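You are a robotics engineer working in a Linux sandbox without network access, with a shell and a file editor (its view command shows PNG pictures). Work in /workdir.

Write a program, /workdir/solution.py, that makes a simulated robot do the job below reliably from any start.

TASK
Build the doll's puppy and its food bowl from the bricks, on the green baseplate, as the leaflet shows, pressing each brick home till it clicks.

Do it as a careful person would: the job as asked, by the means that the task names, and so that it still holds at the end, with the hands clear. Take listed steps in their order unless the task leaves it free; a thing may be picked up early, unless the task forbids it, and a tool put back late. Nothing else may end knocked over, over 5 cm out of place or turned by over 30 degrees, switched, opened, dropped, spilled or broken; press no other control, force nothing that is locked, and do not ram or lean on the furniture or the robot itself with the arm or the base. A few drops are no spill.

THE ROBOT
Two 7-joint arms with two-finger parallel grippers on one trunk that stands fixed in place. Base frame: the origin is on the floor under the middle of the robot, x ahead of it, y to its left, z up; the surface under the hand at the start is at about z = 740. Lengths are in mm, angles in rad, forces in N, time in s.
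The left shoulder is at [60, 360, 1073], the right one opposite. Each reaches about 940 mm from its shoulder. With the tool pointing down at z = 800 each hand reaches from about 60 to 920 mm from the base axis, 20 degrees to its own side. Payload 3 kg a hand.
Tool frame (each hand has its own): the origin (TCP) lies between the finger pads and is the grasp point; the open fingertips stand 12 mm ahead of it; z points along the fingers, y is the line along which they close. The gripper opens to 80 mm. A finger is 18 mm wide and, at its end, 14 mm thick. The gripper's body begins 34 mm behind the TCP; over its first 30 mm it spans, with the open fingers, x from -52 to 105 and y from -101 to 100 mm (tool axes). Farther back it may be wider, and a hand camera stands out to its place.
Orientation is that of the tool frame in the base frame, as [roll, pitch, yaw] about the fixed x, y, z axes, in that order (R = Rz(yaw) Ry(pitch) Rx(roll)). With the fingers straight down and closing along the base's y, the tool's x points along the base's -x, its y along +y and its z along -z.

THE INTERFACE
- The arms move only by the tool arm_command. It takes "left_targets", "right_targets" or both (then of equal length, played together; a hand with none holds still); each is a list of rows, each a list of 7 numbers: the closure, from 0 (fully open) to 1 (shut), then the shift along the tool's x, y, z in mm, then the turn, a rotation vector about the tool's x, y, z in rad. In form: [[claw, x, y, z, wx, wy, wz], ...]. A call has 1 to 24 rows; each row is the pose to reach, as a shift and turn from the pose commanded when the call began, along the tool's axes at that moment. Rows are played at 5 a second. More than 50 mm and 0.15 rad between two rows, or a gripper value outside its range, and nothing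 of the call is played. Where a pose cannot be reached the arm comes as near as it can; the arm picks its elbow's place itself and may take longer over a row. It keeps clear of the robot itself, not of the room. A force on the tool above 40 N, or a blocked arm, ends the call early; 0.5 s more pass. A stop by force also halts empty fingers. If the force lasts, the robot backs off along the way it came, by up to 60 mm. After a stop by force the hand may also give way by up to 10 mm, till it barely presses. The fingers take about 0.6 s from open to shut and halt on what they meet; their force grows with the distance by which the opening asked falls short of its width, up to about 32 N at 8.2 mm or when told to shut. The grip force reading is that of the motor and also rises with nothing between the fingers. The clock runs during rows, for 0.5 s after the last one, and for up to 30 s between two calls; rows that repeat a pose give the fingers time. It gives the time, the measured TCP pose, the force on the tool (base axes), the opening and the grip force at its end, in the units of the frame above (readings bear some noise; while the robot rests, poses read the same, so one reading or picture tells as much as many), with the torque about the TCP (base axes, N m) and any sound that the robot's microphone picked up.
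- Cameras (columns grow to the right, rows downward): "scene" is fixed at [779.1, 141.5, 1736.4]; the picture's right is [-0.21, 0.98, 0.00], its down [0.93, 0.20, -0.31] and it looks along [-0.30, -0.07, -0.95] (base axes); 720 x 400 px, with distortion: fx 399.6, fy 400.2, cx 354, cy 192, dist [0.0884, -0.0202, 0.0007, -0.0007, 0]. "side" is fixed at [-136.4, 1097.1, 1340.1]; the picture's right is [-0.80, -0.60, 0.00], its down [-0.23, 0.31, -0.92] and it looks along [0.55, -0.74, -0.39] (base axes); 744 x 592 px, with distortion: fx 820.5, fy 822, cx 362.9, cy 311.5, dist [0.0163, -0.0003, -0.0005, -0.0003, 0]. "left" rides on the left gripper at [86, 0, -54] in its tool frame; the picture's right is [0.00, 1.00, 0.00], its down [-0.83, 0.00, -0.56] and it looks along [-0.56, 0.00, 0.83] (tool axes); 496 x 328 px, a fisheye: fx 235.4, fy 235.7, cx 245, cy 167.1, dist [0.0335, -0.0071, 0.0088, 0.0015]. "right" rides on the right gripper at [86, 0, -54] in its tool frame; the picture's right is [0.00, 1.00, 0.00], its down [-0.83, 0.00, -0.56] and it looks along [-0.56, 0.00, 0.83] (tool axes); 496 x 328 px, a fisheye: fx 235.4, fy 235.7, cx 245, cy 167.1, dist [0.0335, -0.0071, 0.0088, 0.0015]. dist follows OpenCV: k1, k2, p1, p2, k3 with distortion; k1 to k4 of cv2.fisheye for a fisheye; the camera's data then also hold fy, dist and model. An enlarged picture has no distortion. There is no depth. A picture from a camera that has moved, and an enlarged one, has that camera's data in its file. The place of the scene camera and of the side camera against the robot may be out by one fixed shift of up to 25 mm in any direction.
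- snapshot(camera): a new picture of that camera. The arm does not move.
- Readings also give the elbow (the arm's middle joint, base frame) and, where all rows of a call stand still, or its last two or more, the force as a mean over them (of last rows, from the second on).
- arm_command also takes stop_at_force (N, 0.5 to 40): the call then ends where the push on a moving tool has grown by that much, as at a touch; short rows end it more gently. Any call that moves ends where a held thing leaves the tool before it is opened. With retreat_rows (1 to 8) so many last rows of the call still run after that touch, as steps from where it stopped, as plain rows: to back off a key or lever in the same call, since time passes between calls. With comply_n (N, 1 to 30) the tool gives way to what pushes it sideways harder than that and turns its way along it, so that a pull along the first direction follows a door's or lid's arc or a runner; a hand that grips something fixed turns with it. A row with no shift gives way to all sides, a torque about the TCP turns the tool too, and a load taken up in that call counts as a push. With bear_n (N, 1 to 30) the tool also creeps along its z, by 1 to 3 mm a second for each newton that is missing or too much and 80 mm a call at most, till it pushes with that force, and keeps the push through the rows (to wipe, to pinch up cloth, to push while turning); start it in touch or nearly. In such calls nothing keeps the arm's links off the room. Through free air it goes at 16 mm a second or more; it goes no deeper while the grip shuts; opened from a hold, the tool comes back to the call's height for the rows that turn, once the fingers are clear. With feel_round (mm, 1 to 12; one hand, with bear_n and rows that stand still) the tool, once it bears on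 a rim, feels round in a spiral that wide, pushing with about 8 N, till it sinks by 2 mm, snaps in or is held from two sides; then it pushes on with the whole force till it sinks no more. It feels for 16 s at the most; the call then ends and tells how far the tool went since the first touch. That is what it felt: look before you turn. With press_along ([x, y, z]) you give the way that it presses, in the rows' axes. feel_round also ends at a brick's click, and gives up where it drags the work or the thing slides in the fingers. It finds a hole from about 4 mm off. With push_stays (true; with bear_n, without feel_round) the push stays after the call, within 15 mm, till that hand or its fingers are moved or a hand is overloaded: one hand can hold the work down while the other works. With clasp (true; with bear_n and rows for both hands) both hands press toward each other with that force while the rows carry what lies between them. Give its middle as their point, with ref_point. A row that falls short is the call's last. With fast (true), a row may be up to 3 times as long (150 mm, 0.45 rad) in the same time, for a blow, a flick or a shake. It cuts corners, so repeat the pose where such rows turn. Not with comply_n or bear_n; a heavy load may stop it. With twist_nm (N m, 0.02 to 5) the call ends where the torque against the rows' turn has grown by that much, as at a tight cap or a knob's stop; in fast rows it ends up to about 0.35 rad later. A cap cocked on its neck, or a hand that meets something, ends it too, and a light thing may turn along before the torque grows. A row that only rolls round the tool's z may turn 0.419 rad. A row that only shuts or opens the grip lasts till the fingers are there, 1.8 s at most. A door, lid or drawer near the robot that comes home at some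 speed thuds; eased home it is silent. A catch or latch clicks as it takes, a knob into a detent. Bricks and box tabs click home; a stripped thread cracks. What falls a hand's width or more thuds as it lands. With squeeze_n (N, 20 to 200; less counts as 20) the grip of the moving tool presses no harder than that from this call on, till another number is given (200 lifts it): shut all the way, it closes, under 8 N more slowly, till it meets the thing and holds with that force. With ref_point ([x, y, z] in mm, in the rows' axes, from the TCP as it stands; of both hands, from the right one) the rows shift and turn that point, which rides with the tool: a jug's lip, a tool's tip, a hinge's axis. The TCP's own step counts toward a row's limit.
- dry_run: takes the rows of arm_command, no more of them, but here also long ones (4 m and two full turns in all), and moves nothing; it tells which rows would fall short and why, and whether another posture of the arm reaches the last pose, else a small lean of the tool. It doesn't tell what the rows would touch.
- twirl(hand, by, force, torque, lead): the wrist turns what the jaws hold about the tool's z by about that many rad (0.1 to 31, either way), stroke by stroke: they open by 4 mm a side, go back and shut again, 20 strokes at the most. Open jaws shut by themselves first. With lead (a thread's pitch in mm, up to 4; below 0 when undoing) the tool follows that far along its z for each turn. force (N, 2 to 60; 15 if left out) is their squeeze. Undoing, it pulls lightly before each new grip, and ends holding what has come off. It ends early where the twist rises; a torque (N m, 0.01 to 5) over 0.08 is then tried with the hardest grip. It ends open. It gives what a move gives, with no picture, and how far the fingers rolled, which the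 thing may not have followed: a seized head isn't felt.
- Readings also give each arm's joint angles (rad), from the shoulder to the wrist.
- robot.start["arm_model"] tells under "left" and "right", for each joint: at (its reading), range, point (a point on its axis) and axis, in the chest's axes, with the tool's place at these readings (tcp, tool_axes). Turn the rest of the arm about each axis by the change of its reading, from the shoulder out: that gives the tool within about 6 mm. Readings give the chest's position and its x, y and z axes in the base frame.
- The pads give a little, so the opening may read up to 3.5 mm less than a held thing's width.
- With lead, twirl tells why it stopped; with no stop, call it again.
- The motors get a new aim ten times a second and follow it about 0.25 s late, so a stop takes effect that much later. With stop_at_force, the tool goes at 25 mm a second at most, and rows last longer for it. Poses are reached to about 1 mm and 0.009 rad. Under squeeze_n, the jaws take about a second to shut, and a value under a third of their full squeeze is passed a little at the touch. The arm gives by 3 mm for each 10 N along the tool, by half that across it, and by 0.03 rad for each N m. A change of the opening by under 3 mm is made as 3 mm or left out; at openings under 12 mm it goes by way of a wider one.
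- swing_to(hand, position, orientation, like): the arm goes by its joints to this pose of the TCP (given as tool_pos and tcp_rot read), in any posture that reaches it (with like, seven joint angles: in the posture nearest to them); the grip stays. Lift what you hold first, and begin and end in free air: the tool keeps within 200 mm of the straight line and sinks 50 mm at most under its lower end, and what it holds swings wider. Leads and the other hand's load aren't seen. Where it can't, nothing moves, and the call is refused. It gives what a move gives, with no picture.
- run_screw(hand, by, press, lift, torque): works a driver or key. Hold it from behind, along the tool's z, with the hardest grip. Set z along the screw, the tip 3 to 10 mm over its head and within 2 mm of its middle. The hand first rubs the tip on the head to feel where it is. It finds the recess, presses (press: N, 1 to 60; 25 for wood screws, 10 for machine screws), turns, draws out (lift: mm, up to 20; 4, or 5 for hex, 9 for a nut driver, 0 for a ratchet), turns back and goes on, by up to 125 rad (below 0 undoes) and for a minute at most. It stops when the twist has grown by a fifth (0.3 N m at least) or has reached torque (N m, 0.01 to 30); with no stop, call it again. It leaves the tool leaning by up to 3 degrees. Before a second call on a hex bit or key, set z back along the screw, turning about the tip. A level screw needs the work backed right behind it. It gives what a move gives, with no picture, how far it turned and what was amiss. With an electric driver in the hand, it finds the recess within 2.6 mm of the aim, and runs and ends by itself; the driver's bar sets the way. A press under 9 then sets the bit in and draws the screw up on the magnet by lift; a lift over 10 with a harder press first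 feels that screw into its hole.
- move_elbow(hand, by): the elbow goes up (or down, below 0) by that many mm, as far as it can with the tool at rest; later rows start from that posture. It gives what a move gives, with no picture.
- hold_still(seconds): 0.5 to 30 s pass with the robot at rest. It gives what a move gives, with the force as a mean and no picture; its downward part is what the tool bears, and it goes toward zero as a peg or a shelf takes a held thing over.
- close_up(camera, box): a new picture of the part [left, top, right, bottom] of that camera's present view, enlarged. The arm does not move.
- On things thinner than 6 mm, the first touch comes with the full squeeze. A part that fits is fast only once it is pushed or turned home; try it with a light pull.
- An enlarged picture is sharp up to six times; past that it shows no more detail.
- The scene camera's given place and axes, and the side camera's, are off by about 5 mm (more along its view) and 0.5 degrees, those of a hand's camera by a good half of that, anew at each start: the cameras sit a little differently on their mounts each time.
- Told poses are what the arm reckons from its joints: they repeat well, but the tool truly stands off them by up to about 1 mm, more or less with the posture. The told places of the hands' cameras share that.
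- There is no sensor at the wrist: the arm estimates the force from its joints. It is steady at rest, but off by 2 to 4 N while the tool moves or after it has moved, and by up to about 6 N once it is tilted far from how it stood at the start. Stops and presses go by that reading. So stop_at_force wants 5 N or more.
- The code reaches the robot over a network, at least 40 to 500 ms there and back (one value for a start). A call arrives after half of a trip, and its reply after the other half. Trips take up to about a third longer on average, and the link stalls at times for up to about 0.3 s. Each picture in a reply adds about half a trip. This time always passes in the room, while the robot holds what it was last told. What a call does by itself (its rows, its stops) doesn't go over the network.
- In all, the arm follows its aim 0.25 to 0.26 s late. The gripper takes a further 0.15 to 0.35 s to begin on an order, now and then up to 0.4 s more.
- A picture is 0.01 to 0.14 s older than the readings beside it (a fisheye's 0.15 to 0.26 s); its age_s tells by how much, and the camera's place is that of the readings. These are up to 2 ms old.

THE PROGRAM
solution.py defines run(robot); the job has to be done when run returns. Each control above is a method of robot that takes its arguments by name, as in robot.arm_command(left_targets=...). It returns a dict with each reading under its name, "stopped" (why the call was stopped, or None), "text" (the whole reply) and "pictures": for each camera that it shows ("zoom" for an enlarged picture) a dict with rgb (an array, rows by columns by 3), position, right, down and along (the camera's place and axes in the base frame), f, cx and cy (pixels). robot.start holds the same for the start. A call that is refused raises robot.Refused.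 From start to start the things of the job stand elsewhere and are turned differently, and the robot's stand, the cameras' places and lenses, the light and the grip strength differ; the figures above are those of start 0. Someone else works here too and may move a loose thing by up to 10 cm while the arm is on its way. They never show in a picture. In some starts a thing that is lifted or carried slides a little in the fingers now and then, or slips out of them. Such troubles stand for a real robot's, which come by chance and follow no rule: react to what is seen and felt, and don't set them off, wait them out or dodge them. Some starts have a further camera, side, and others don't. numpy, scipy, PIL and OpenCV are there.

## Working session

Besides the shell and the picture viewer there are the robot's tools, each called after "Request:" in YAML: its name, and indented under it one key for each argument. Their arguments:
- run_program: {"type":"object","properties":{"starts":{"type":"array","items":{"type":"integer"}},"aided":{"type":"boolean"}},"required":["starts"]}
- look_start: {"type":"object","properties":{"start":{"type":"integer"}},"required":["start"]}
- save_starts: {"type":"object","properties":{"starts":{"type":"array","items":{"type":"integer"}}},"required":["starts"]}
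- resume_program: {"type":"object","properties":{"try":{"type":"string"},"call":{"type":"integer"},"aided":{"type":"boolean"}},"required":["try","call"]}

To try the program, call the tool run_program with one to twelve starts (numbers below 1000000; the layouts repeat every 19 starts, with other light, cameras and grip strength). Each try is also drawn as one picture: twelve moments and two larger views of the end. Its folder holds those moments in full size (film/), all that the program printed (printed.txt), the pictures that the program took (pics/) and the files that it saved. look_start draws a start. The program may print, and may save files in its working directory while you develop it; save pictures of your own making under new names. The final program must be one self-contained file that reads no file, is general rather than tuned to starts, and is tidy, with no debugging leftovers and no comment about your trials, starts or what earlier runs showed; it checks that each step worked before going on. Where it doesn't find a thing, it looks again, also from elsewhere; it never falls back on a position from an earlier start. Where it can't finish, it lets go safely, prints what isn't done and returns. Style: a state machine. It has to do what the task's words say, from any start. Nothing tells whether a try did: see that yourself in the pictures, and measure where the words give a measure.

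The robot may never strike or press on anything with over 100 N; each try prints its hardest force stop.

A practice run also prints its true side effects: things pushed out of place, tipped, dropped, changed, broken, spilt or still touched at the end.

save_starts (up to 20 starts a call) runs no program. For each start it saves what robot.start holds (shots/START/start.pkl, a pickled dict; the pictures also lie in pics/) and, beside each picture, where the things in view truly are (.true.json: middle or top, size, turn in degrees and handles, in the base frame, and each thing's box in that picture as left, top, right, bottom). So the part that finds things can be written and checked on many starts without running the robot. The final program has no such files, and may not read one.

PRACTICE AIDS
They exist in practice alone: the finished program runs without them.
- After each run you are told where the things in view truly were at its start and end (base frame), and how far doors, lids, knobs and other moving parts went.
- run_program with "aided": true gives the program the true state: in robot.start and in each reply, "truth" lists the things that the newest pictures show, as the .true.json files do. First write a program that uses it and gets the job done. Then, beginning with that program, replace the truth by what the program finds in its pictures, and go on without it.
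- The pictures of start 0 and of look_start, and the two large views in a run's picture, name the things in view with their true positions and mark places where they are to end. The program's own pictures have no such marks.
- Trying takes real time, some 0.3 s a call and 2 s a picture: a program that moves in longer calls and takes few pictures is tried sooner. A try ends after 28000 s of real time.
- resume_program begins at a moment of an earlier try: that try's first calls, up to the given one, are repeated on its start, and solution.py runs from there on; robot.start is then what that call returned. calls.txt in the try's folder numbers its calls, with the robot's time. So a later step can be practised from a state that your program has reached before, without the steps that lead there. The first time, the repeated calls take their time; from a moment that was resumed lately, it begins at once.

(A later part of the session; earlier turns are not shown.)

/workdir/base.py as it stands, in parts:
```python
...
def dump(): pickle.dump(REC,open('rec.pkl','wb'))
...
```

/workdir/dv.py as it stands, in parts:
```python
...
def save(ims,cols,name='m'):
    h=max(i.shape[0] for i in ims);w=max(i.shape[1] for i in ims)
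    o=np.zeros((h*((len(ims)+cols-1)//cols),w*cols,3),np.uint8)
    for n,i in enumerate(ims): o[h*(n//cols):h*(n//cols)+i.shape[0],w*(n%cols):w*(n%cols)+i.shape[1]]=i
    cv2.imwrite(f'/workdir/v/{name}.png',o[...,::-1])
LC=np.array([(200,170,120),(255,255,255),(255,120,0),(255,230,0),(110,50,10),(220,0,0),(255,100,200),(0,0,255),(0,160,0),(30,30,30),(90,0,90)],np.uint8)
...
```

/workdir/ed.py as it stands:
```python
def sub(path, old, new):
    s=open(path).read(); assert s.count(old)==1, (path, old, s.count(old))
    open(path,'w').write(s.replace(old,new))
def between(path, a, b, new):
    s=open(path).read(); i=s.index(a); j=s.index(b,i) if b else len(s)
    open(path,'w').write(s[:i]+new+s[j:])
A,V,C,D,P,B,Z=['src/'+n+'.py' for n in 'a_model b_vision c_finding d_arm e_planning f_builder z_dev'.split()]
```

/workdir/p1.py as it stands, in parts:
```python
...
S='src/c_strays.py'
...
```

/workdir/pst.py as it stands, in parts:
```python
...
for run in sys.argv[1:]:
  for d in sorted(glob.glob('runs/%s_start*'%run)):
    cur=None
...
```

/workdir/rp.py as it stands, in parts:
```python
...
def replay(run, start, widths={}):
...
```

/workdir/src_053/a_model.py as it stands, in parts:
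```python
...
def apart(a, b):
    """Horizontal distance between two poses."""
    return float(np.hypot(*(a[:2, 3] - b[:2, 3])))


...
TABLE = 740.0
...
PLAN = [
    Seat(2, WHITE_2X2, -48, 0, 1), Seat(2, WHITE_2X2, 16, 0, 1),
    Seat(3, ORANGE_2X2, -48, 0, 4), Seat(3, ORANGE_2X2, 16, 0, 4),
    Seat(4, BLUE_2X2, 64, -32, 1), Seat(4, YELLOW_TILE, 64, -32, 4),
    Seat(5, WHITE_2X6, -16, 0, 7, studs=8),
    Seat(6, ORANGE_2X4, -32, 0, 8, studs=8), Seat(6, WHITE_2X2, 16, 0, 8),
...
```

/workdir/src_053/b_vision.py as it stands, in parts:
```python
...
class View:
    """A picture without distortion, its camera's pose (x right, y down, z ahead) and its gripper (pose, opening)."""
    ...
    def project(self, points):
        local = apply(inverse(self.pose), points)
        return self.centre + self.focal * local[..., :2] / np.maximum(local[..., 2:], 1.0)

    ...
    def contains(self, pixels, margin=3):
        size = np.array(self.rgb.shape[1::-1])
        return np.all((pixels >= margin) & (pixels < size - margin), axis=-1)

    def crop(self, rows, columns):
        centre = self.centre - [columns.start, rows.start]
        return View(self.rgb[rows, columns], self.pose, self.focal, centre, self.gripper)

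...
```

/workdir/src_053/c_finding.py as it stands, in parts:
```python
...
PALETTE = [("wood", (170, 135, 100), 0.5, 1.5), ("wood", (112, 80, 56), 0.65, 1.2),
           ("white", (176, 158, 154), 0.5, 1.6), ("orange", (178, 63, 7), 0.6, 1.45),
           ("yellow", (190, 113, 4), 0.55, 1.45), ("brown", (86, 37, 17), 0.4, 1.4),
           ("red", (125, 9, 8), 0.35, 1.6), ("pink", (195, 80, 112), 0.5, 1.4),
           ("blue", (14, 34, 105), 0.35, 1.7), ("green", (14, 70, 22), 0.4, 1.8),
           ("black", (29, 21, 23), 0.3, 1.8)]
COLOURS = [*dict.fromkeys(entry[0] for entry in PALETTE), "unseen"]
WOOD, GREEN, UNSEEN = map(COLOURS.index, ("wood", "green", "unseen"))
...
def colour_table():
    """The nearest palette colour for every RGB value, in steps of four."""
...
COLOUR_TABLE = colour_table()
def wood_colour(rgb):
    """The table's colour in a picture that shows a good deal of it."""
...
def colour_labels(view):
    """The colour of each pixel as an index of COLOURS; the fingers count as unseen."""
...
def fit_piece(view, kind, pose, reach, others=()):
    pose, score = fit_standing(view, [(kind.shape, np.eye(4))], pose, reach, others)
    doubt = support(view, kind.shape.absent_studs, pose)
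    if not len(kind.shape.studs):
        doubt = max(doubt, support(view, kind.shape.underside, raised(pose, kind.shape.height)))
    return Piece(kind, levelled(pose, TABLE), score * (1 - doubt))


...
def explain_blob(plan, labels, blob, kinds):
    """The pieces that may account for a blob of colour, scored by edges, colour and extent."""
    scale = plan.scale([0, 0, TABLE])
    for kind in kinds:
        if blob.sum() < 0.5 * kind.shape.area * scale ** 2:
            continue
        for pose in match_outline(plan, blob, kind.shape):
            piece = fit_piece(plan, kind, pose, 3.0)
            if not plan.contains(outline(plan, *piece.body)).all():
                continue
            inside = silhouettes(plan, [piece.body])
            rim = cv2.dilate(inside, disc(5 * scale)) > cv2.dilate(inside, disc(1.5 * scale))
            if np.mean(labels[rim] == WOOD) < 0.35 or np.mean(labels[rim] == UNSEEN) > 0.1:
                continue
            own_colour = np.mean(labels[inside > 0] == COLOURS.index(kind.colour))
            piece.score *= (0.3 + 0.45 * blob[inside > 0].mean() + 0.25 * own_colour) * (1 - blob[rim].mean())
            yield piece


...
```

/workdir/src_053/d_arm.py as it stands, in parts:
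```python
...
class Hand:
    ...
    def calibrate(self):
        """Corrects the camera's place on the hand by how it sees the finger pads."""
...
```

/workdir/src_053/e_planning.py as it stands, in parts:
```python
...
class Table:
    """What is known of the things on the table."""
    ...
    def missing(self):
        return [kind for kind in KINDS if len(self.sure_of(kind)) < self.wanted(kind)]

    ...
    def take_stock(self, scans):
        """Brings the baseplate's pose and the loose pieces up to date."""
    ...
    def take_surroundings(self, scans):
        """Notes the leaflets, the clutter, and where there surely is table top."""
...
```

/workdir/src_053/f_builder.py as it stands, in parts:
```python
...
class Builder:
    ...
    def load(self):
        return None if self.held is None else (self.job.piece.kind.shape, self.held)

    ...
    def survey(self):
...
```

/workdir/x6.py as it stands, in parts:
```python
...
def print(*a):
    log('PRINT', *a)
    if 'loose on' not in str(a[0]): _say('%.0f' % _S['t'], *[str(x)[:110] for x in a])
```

```bash
cd /workdir && mkdir -p /tmp/sv && cat > sv0.py <<'EOF'
# cache the first survey's plan views of recorded runs
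from rp import *
import os
runs = [r.split('/')[-1] for p in ('035', '036', '037', '038', '039', '053') for r in sorted(glob.glob('runs/%s_start*' % p))]
runs = [r for r in runs if os.path.exists('shots/' + r.split('start')[1])]
for r in runs[int(sys.argv[1])::2]:
    n = int(r.split('start')[1])
    try:
        b, views = replay(r, n); S = []
        def take(t, scans): S.append(scans); raise StopIteration
        Table.take_stock = take
        b.calibrate()
        try: b.survey()
        except StopIteration: pass
        pickle.dump([(p.rgb, p.pose, p.focal, p.centre, p.gripper) for p, l in S[0]], open('/tmp/sv/%d.pkl' % n, 'wb'))
    except Exception as e: print(r, repr(e))
EOF
export OMP_NUM_THREADS=1; time (python3 sv0.py 0 & python3 sv0.py 1; wait); ls /tmp/sv | wc -l; du -sh /tmp/sv; python3 -c "
import json; d=json.load(open('shots/89/pics/000_scene.true.json')); print(len(d)); print(d[:3] if isinstance(d,list) else d)" | cut -c1-900
```

```text
72
1.3G	/tmp/sv
2
{'time_s': 0.0, 'things': [{'name': 'green base plate', 'centre': [635.0, 82.0, 745.0], 'size': [160.0, 96.0, 11.0], 'yaw': 46.0, 'tilt': 0, 'foot_top_z': [740.0, 751.0], 'box': [278, 96, 358, 165]}, {'name': 'white two-by-two brick', 'centre': [429.0, -304.0, 752.0], 'size': [32.0, 32.0, 23.0], 'yaw': 40.0, 'tilt': 0, 'foot_top_z': [740.0, 763.0], 'box': [492, 172, 514, 193]}, {'name': 'white two-by-two brick', 'centre': [390.0, 277.0, 752.0], 'size': [32.0, 32.0, 23.0], 'yaw': -30.0, 'tilt': 0, 'foot_top_z': [740.0, 763.0], 'box': [242, 242, 262, 261]}, {'name': 'orange two-by-two brick', 'centre': [420.0, 90.0, 752.0], 'size': [32.0, 32.0, 23.0], 'yaw': -98.0, 'tilt': 0, 'foot_top_z': [740.0, 763.0], 'box': [325, 213, 341, 229]}, {'name': 'orange two-by-two brick', 'centre': [434.0, -200.0, 752.0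], 'size': [32.0, 32.0, 23.0], 'yaw': 112.0, 'tilt': 0, 'foot_top_z': [740.0, 763.0], 'box
real	1m8.038s
user	1m58.373s
sys	0m5.815s
```

```bash
cd /workdir && cat > sv1.py <<'EOF'
# first surveys offline: weakest needed pieces, extras.  sv1.py PART TAG [code]
from dv import *
exec(sys.argv[3] if len(sys.argv) > 3 else '')
class H:
    def __init__(s, y): s.shoulder = np.array([60., y, 1073])
out = {}
for f in sorted(glob.glob('/tmp/sv/*.pkl'))[int(sys.argv[1])::2]:
    n = int(f.split('/')[-1][:-4])
    plans = [View(*p) for p in pickle.load(open(f, 'rb'))]
    scans = [(p, colour_labels(p)) for p in plans]
    t = Table([H(360), H(-360)]); t.take_stock(scans); t.take_surroundings(scans)
    out[n] = dict(base=t.base, loose=[(p.kind.name, p.pose, p.score) for p in t.loose], missing=[k.name for k in t.missing()], leaf=t.leaflets, clutter=t.clutter)
pickle.dump(out, open('/tmp/sv_%s_%s.out' % (sys.argv[2], sys.argv[1]), 'wb'))
EOF
cat > sv2.py <<'EOF'
from dv import *
def load(tag):
    o = {}
    for k in (0, 1): o |= pickle.load(open('/tmp/sv_%s_%d.out' % (tag, k), 'rb'))
    return o
want = Counter(s.kind.name for s in PLAN)
for tag in sys.argv[1:]:
    o = load(tag); low = []; extra = []; sc = {k: [] for k in want}
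    for n, r in sorted(o.items()):
        for k, c in want.items():
            ps = sorted((p for p in r['loose'] if p[0] == k), key=lambda p: -p[2])
            s = [p[2] for p in ps] + [0] * 3
            low += [(round(x, 2), n, n % 19, k) for x in s[:c]]; sc[k] += s[:c]
            extra += [(round(p[2], 2), n, n % 19, k, *p[1][:2, 3].round()) for p in ps[c:]]
    print(tag, 'missing', [(n, r['missing']) for n, r in o.items() if r['missing']])
    print('  lowest', sorted(low)[:12])
    print('  extras', len(extra), [tuple(map(lambda x: x if isinstance(x, str) else float(x), e)) for e in sorted(extra, reverse=True)[:8]])
    print('  mean/p5', {k[:12]: (round(float(np.mean(v)), 2), round(float(np.percentile(v, 5)), 2)) for k, v in sc.items()})
    print('  leaf', sum(len(r['leaf']) for r in o.values()), 'clutter', sum(len(r['clutter']) for r in o.values()))
EOF
export OMP_NUM_THREADS=1; time (python3 sv1.py 0 old & python3 sv1.py 1 old; wait); python3 sv2.py old | sed 's/np.float64//g'
```

```text
old missing [(42, ['white 2x2 brick']), (48, ['black 1x2 tile']), (80, ['white 2x2 brick']), (86, ['black 1x2 tile']), (43, ['red 2x2 plate']), (600613, ['white 2x2 brick']), (70707, ['brown 2x2 tile', 'brown 1x2 brick'])]
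  lowest [(0, 42, 4, 'white 2x2 brick'), (0, 80, 4, 'white 2x2 brick'), ((0.28), 48, 10, 'black 1x2 tile'), ((0.31), 600613, 4, 'white 2x2 brick'), ((0.32), 86, 10, 'black 1x2 tile'), ((0.35), 70707, 8, 'brown 1x2 brick'), ((0.36), 43, 5, 'red 2x2 plate'), ((0.36), 86, 10, 'orange 2x2 brick'), ((0.36), 70707, 8, 'brown 2x2 tile'), ((0.36), 600613, 4, 'white 2x2 brick'), ((0.37), 92, 16, 'black 1x2 tile'), ((0.38), 88, 12, 'brown 1x2 brick')]
  extras 7 [(0.28, 888889.0, 12.0, 'black 1x2 tile', 337.0, 46.0), (0.28, 333334.0, 17.0, 'black 1x2 tile', 336.0, 50.0), (0.28, 88.0, 12.0, 'black 1x2 tile', 335.0, 45.0), (0.27, 20482.0, 0.0, 'black 1x2 tile', 336.0, 48.0), (0.27, 95.0, 0.0, 'black 1x2 tile', 338.0, 36.0), (0.26, 271828.0, 14.0, 'black 1x2 tile', 336.0, 50.0), (0.25, 81.0, 5.0, 'black 1x2 tile', 931.0, -20.0)]
  mean/p5 {'white 2x2 br': (0.64, 0.49), 'orange 2x2 b': (0.62, 0.47), 'blue 2x2 bri': (0.61, 0.43), 'yellow 2x2 t': (0.6, 0.5), 'white 2x6 pl': (0.7, 0.53), 'orange 2x4 b': (0.64, 0.51), 'brown 2x2 ti': (0.62, 0.48), 'red 2x2 plat': (0.64, 0.5), 'orange slope': (0.59, 0.45), 'white 2x3 br': (0.65, 0.53), 'orange 2x4 p': (0.67, 0.54), 'black 1x2 ti': (0.55, 0.4), 'brown 1x2 br': (0.6, 0.42), 'pink 2x2 pla': (0.66, 0.52)}
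  leaf 293611 clutter 294328
real	6m37.367s
user	12m45.129s
sys	0m2.738s
```

```bash
cd /workdir && cat > sv3.py <<'EOF'
from dv import *
import json
o = {}
for k in (0, 1): o |= pickle.load(open('/tmp/sv_old_%d.out' % k, 'rb'))
def ref(n, name):
    best = max((r for m, r in o.items() if m % 19 == n % 19), key=lambda r: sorted([p[2] for p in r['loose'] if p[0] == name] + [0] * 3, reverse=True)[{'white 2x2 brick': 2, 'brown 1x2 brick': 1}.get(name, 0)])
    ps = [p for p in best['loose'] if p[0] == name]
    def sc(p): return max([q[2] for q in o[n]['loose'] if q[0] == name and apart(q[1], p[1]) < 20] + [0])
    return min(ps, key=sc)[1]
ims = []
for n, name in [(42, 'white 2x2 brick'), (80, 'white 2x2 brick'), (600613, 'white 2x2 brick'), (89, 'white 2x2 brick'), (48, 'black 1x2 tile'), (86, 'black 1x2 tile'), (43, 'red 2x2 plate'), (70707, 'brown 1x2 brick')]:
    pose = ref(n, name); plans = [View(*p) for p in pickle.load(open('/tmp/sv/%d.pkl' % n, 'rb'))]
    plan = min((p for p in plans if p.contains(p.project(pose[:3, 3]), 50)), key=lambda p: np.linalg.norm(p.eye[:2] - pose[:2, 3]))
    c, r = np.int32(plan.project(pose[:3, 3] + [0, 0, 10])); w = (slice(max(r - 90, 0), r + 90), slice(c - 90, c + 90))
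    wc = wood_colour(plan.rgb); lab = colour_labels(plan)[w]; v = plan.crop(*w)
    ims += [cv2.resize(cv2.convertScaleAbs(v.rgb, alpha=170 / wc[0]), None, fx=2, fy=2), cv2.resize(LC[lab], None, fx=2, fy=2)]
    print(n, name, pose[:2, 3], wc, v.rgb[85:95, 85:95].mean((0, 1)) * PALETTE[0][1] / wc, v.rgb[5:25, 5:25].mean((0, 1)) * PALETTE[0][1] / wc)
save(ims, 4)
EOF
python3 sv3.py
```

```text
42 white 2x2 brick [ 537.51 -124.49] [148. 117.  86.] [142.21 120.12 108.81] [131.04  96.81  66.17]
80 white 2x2 brick [528.69 -52.36] [138. 114.  94.] [108.63  87.81  78.52] [113.    80.7   56.21]
600613 white 2x2 brick [528.69 -52.36] [122.  97.  68.] [119.33  95.7   87.31] [118.43  82.66  53.68]
89 white 2x2 brick [505.27 119.61] [122.  94.  66.] [168.13 146.75 142.56] [194.32 157.15 120.1 ]
48 black 1x2 tile [501.39 130.05] [156. 126.  99.] [33.55 21.89 20.86] [182.74 147.62 113.96]
86 black 1x2 tile [501.39 130.05] [151. 126. 101.] [33.49 23.1  22.38] [183.76 149.18 114.78]
43 red 2x2 plate [ 520.49 -486.82] [126. 102.  75.] [166.22  11.61   9.67] [173.57 138.   103.48]
70707 brown 1x2 brick [816.75 429.39] [130. 107.  87.] [52.73 18.52  7.26] [166.06 130.37  94.53]
```

View /workdir/v/m.png

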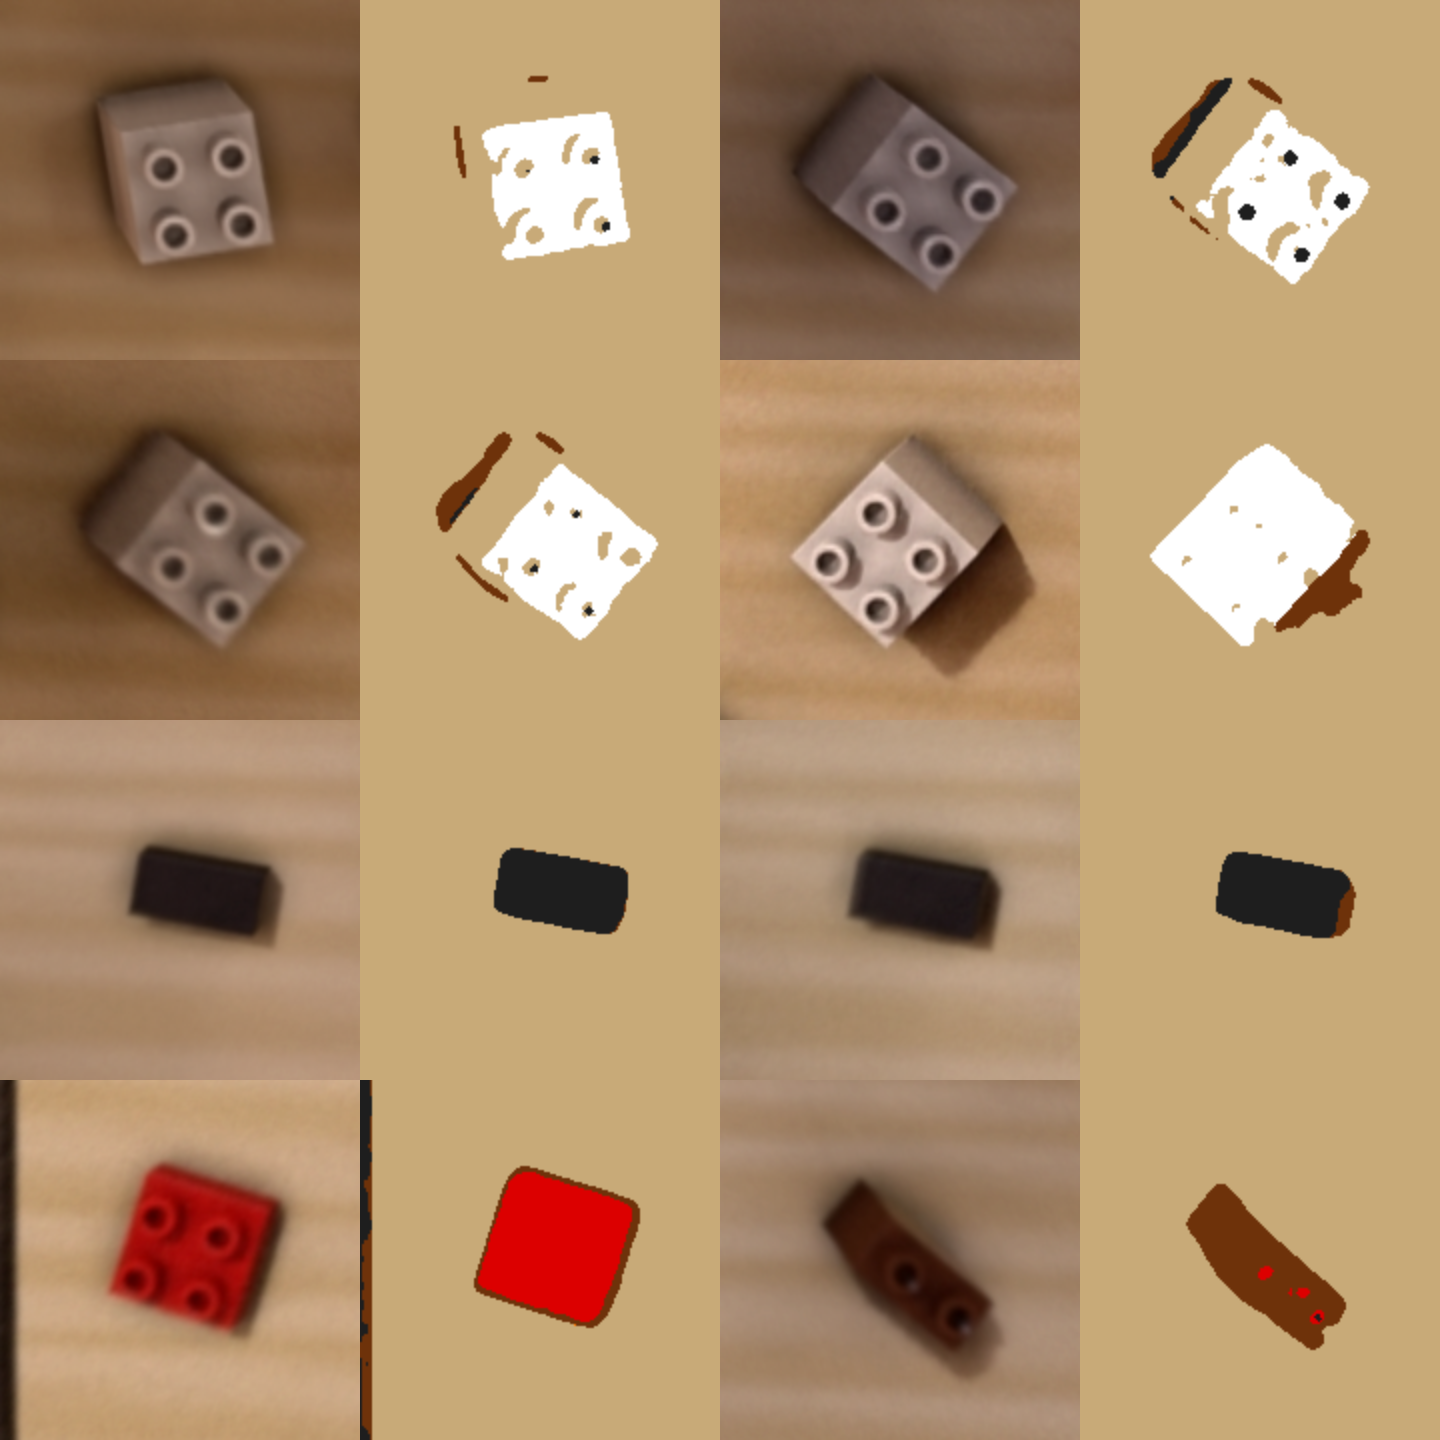

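```bash
cd /workdir && cat > sv4.py <<'EOF'
from dv import *
import dv
old = COLOUR_TABLE.copy()
dv.PALETTE.append(("white", (120, 97, 88), 0.6, 1.2)); new = dv.colour_table()
res = []; W = COLOURS.index('white')
for f in sorted(glob.glob('/tmp/sv/*.pkl')):
    n = int(f.split('/')[-1][:-4])
    for i, p in enumerate(pickle.load(open(f, 'rb'))):
        if i % 2: continue
        v = View(*p); dv.COLOUR_TABLE = old; a = colour_labels(v); dv.COLOUR_TABLE = new; b = colour_labels(v)
        res.append((((a == WOOD) & (b == W)).sum() / (a == WOOD).sum(), n, i))
res.sort(reverse=True); print(np.array(res)[[0, 1, 2, 3, 5, 10, 20, 50, 100]] * [100, 1, 1])
ims = []
for _, n, i in res[:3]:
    v = View(*pickle.load(open('/tmp/sv/%d.pkl' % n, 'rb'))[i]); dv.COLOUR_TABLE = old; a = colour_labels(v); dv.COLOUR_TABLE = new; b = colour_labels(v)
    ims += [cv2.resize(x, None, fx=.33, fy=.33, interpolation=cv2.INTER_AREA) for x in (cv2.convertScaleAbs(v.rgb, alpha=1.3), LC[a], LC[b])]
save(ims, 3)
EOF
python3 sv4.py
```

```text
[[    19.7      75.        2.  ]
 [    16.61     94.        0.  ]
 [    16.05     75.        0.  ]
 [    15.7      78.        0.  ]
 [    14.51 250001.        0.  ]
 [    11.62     80.        0.  ]
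 [    10.04     39.        0.  ]
 [     5.46 999999.        0.  ]
 [     3.43  20482.        0.  ]]
```

View /workdir/v/m.png

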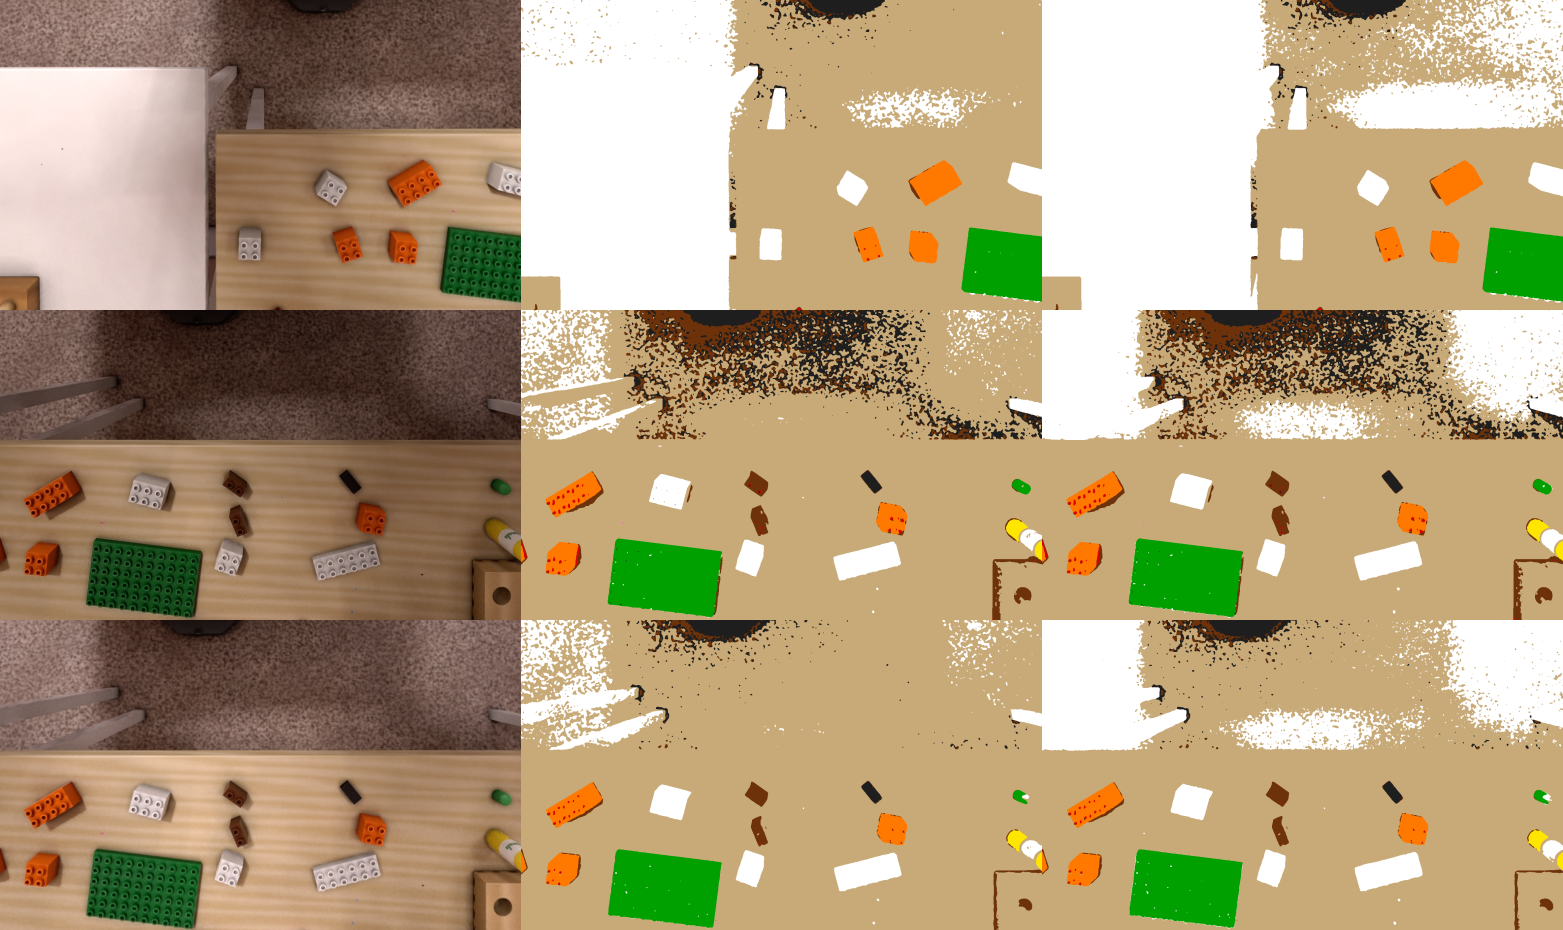

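```bash
cd /workdir && python3 - <<'EOF'
from ed import *
sub(C, '''           ("white", (176, 158, 154), 0.5, 1.6), ("orange", (178, 63, 7), 0.6, 1.45),
           ("yellow", (190, 113, 4), 0.55, 1.45), ("brown", (86, 37, 17), 0.4, 1.4),
           ("red", (125, 9, 8), 0.35, 1.6), ("pink", (195, 80, 112), 0.5, 1.4),
           ("blue", (14, 34, 105), 0.35, 1.7), ("green", (14, 70, 22), 0.4, 1.8),
           ("black", (29, 21, 23), 0.3, 1.8)]''', '''           ("white", (176, 158, 154), 0.5, 1.6), ("white", (120, 97, 88), 0.6, 1.2),
           ("orange", (178, 63, 7), 0.6, 1.45), ("yellow", (190, 113, 4), 0.55, 1.45),
           ("brown", (86, 37, 17), 0.4, 1.4), ("red", (125, 9, 8), 0.35, 1.6),
           ("pink", (195, 80, 112), 0.5, 1.4), ("blue", (14, 34, 105), 0.35, 1.7),
           ("green", (14, 70, 22), 0.4, 1.8), ("black", (29, 21, 23), 0.3, 1.8)]''')
sub(C, 'piece = fit_piece(plan, kind, pose, 3.0)', 'piece = fit_piece(plan, kind, pose, 5.0)')
EOF
export OMP_NUM_THREADS=1; time (python3 sv1.py 0 a & python3 sv1.py 1 a; wait); python3 sv2.py a | sed 's/np.float64//g'
```

```text
a missing [(48, ['black 1x2 tile']), (86, ['black 1x2 tile']), (32, ['brown 1x2 brick']), (43, ['red 2x2 plate']), (70707, ['brown 2x2 tile', 'brown 1x2 brick'])]
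  lowest [((0.28), 48, 10, 'black 1x2 tile'), ((0.31), 32, 13, 'brown 1x2 brick'), ((0.32), 86, 10, 'black 1x2 tile'), ((0.35), 70707, 8, 'brown 1x2 brick'), ((0.36), 43, 5, 'red 2x2 plate'), ((0.36), 86, 10, 'orange 2x2 brick'), ((0.36), 70707, 8, 'brown 2x2 tile'), ((0.37), 92, 16, 'black 1x2 tile'), ((0.38), 88, 12, 'brown 1x2 brick'), ((0.38), 92, 16, 'orange sloped brick'), ((0.39), 70707, 8, 'blue 2x2 brick'), ((0.39), 70707, 8, 'brown 1x2 brick')]
  extras 6 [(0.34, 79.0, 3.0, 'white 2x2 brick', 609.0, 436.0), (0.28, 888889.0, 12.0, 'black 1x2 tile', 337.0, 46.0), (0.28, 88.0, 12.0, 'black 1x2 tile', 335.0, 51.0), (0.27, 333334.0, 17.0, 'black 1x2 tile', 336.0, 51.0), (0.27, 20482.0, 0.0, 'black 1x2 tile', 336.0, 48.0), (0.27, 95.0, 0.0, 'black 1x2 tile', 338.0, 36.0)]
  mean/p5 {'white 2x2 br': (0.67, 0.5), 'orange 2x2 b': (0.62, 0.47), 'blue 2x2 bri': (0.61, 0.43), 'yellow 2x2 t': (0.6, 0.5), 'white 2x6 pl': (0.71, 0.54), 'orange 2x4 b': (0.64, 0.51), 'brown 2x2 ti': (0.62, 0.48), 'red 2x2 plat': (0.64, 0.5), 'orange slope': (0.59, 0.45), 'white 2x3 br': (0.67, 0.55), 'orange 2x4 p': (0.67, 0.54), 'black 1x2 ti': (0.55, 0.4), 'brown 1x2 br': (0.59, 0.42), 'pink 2x2 pla': (0.65, 0.52)}
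  leaf 284857 clutter 294376
real	8m6.962s
user	15m47.928s
sys	0m2.253s
```

```bash
cd /workdir && cat > sv5.py <<'EOF'
from dv import *
def load(tag):
    o = {}
    for k in (0, 1): o |= pickle.load(open('/tmp/sv_%s_%d.out' % (tag, k), 'rb'))
    return o
a, b = load(sys.argv[1]), load(sys.argv[2]); d = []; L = []
for n in a:
    for k, p, s in a[n]['loose']:
        m = [q for q in b[n]['loose'] if apart(q[1], p) < 18]
        if s > .3: d.append((round((m[0][2] if m else 0) - s, 2), n, k, m and m[0][0] != k and m[0][0], m and round(apart(m[0][1], p), 1), p[:2, 3].round().tolist()))
    la, lb = a[n]['leaf'], b[n]['leaf']
    far = cKDTree(lb).query(la)[0] if len(lb) else np.full(len(la), 999.); back = cKDTree(la).query(lb)[0] if len(la) else np.full(len(lb), 999.)
    L.append((int(far.max(initial=0)), int(back.max(initial=0)), n, n % 19, len(la), len(lb), round(apart(a[n]['base'], b[n]['base']), 1)))
print(*sorted(d, key=lambda e: e[0])[:10], sep='\n'); print(sorted(L, reverse=True)[:10]); print(sorted(L, key=lambda e: -e[1])[:6]); print(max(l[-1] for l in L))
EOF
python3 sv5.py old a | sed 's/np.float64//g'
```

```text
((-0.23), 32, 'brown 1x2 brick', False, 1.3, [421.0, 344.0])
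((-0.03), 42, 'blue 2x2 brick', False, 0.0, [519.0, 220.0])
((-0.03), 888889, 'white 2x2 brick', False, 0.2, [582.0, -229.0])
((-0.02), 80, 'blue 2x2 brick', False, 0.0, [519.0, 220.0])
((-0.01), 1013, 'pink 2x2 plate', False, 0.0, [425.0, 380.0])
((-0.01), 314159, 'blue 2x2 brick', False, 0.0, [581.0, 208.0])
((-0.01), 34, 'pink 2x2 plate', False, 0.1, [554.0, 68.0])
((-0.01), 36, 'white 2x2 brick', False, 0.1, [391.0, -21.0])
((-0.01), 46, 'pink 2x2 plate', False, 0.3, [488.0, 275.0])
((-0.01), 61, 'white 2x6 plate', False, 0.0, [764.0, 362.0])
[(138, 4, 73, 16, 4734, 4066, 0.0), (136, 5, 45, 7, 3596, 3191, 0.1), (136, 4, 35, 16, 5376, 4655, 0.0), (132, 5, 404040, 5, 5765, 5279, 0.0), (126, 4, 70, 13, 3949, 3587, 0.0), (124, 4, 38, 0, 4474, 4053, 0.0), (122, 5, 31, 12, 3804, 3402, 0.0), (122, 4, 777778, 13, 4187, 3613, 0.0), (122, 4, 271828, 14, 3623, 3406, 0.0), (121, 5, 20482, 0, 3891, 3469, 0.0)]
[(9, 8, 86, 10, 5660, 5356, 0.0), (24, 6, 68, 11, 4086, 3921, 0.0), (5, 6, 75, 18, 3784, 3754, 0.0), (4, 6, 94, 18, 3968, 4005, 0.0), (5, 5, 1013, 6, 3958, 3990, 0.0), (4, 5, 161803, 18, 3603, 3619, 0.0)]
0.3
```

```bash
cd /workdir && cat > sv6.py <<'EOF'
from dv import *
def load(tag):
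    o = {}
    for k in (0, 1): o |= pickle.load(open('/tmp/sv_%s_%d.out' % (tag, k), 'rb'))
    return o
a, b = load(sys.argv[1]), load(sys.argv[2]); ims = []
for n in map(int, sys.argv[3:]):
    plans = [View(*p) for p in pickle.load(open('/tmp/sv/%d.pkl' % n, 'rb'))]
    for v in plans[3], plans[1]:
        im = cv2.convertScaleAbs(v.rgb, alpha=1.3)
        for r, c, rad in ((a[n], (255, 0, 0), 9), (b[n], (0, 255, 255), 5)):
            for u in v.project(r['leaf'][r['leaf'][:, 2] < TABLE + 1]): cv2.circle(im, tuple(map(int, u)), rad, c, -1)
        ims.append(cv2.resize(im, None, fx=.4, fy=.4, interpolation=cv2.INTER_AREA))
save(ims, 2)
EOF
python3 sv6.py old a 73 45 404040
```

```text
(no output)
```

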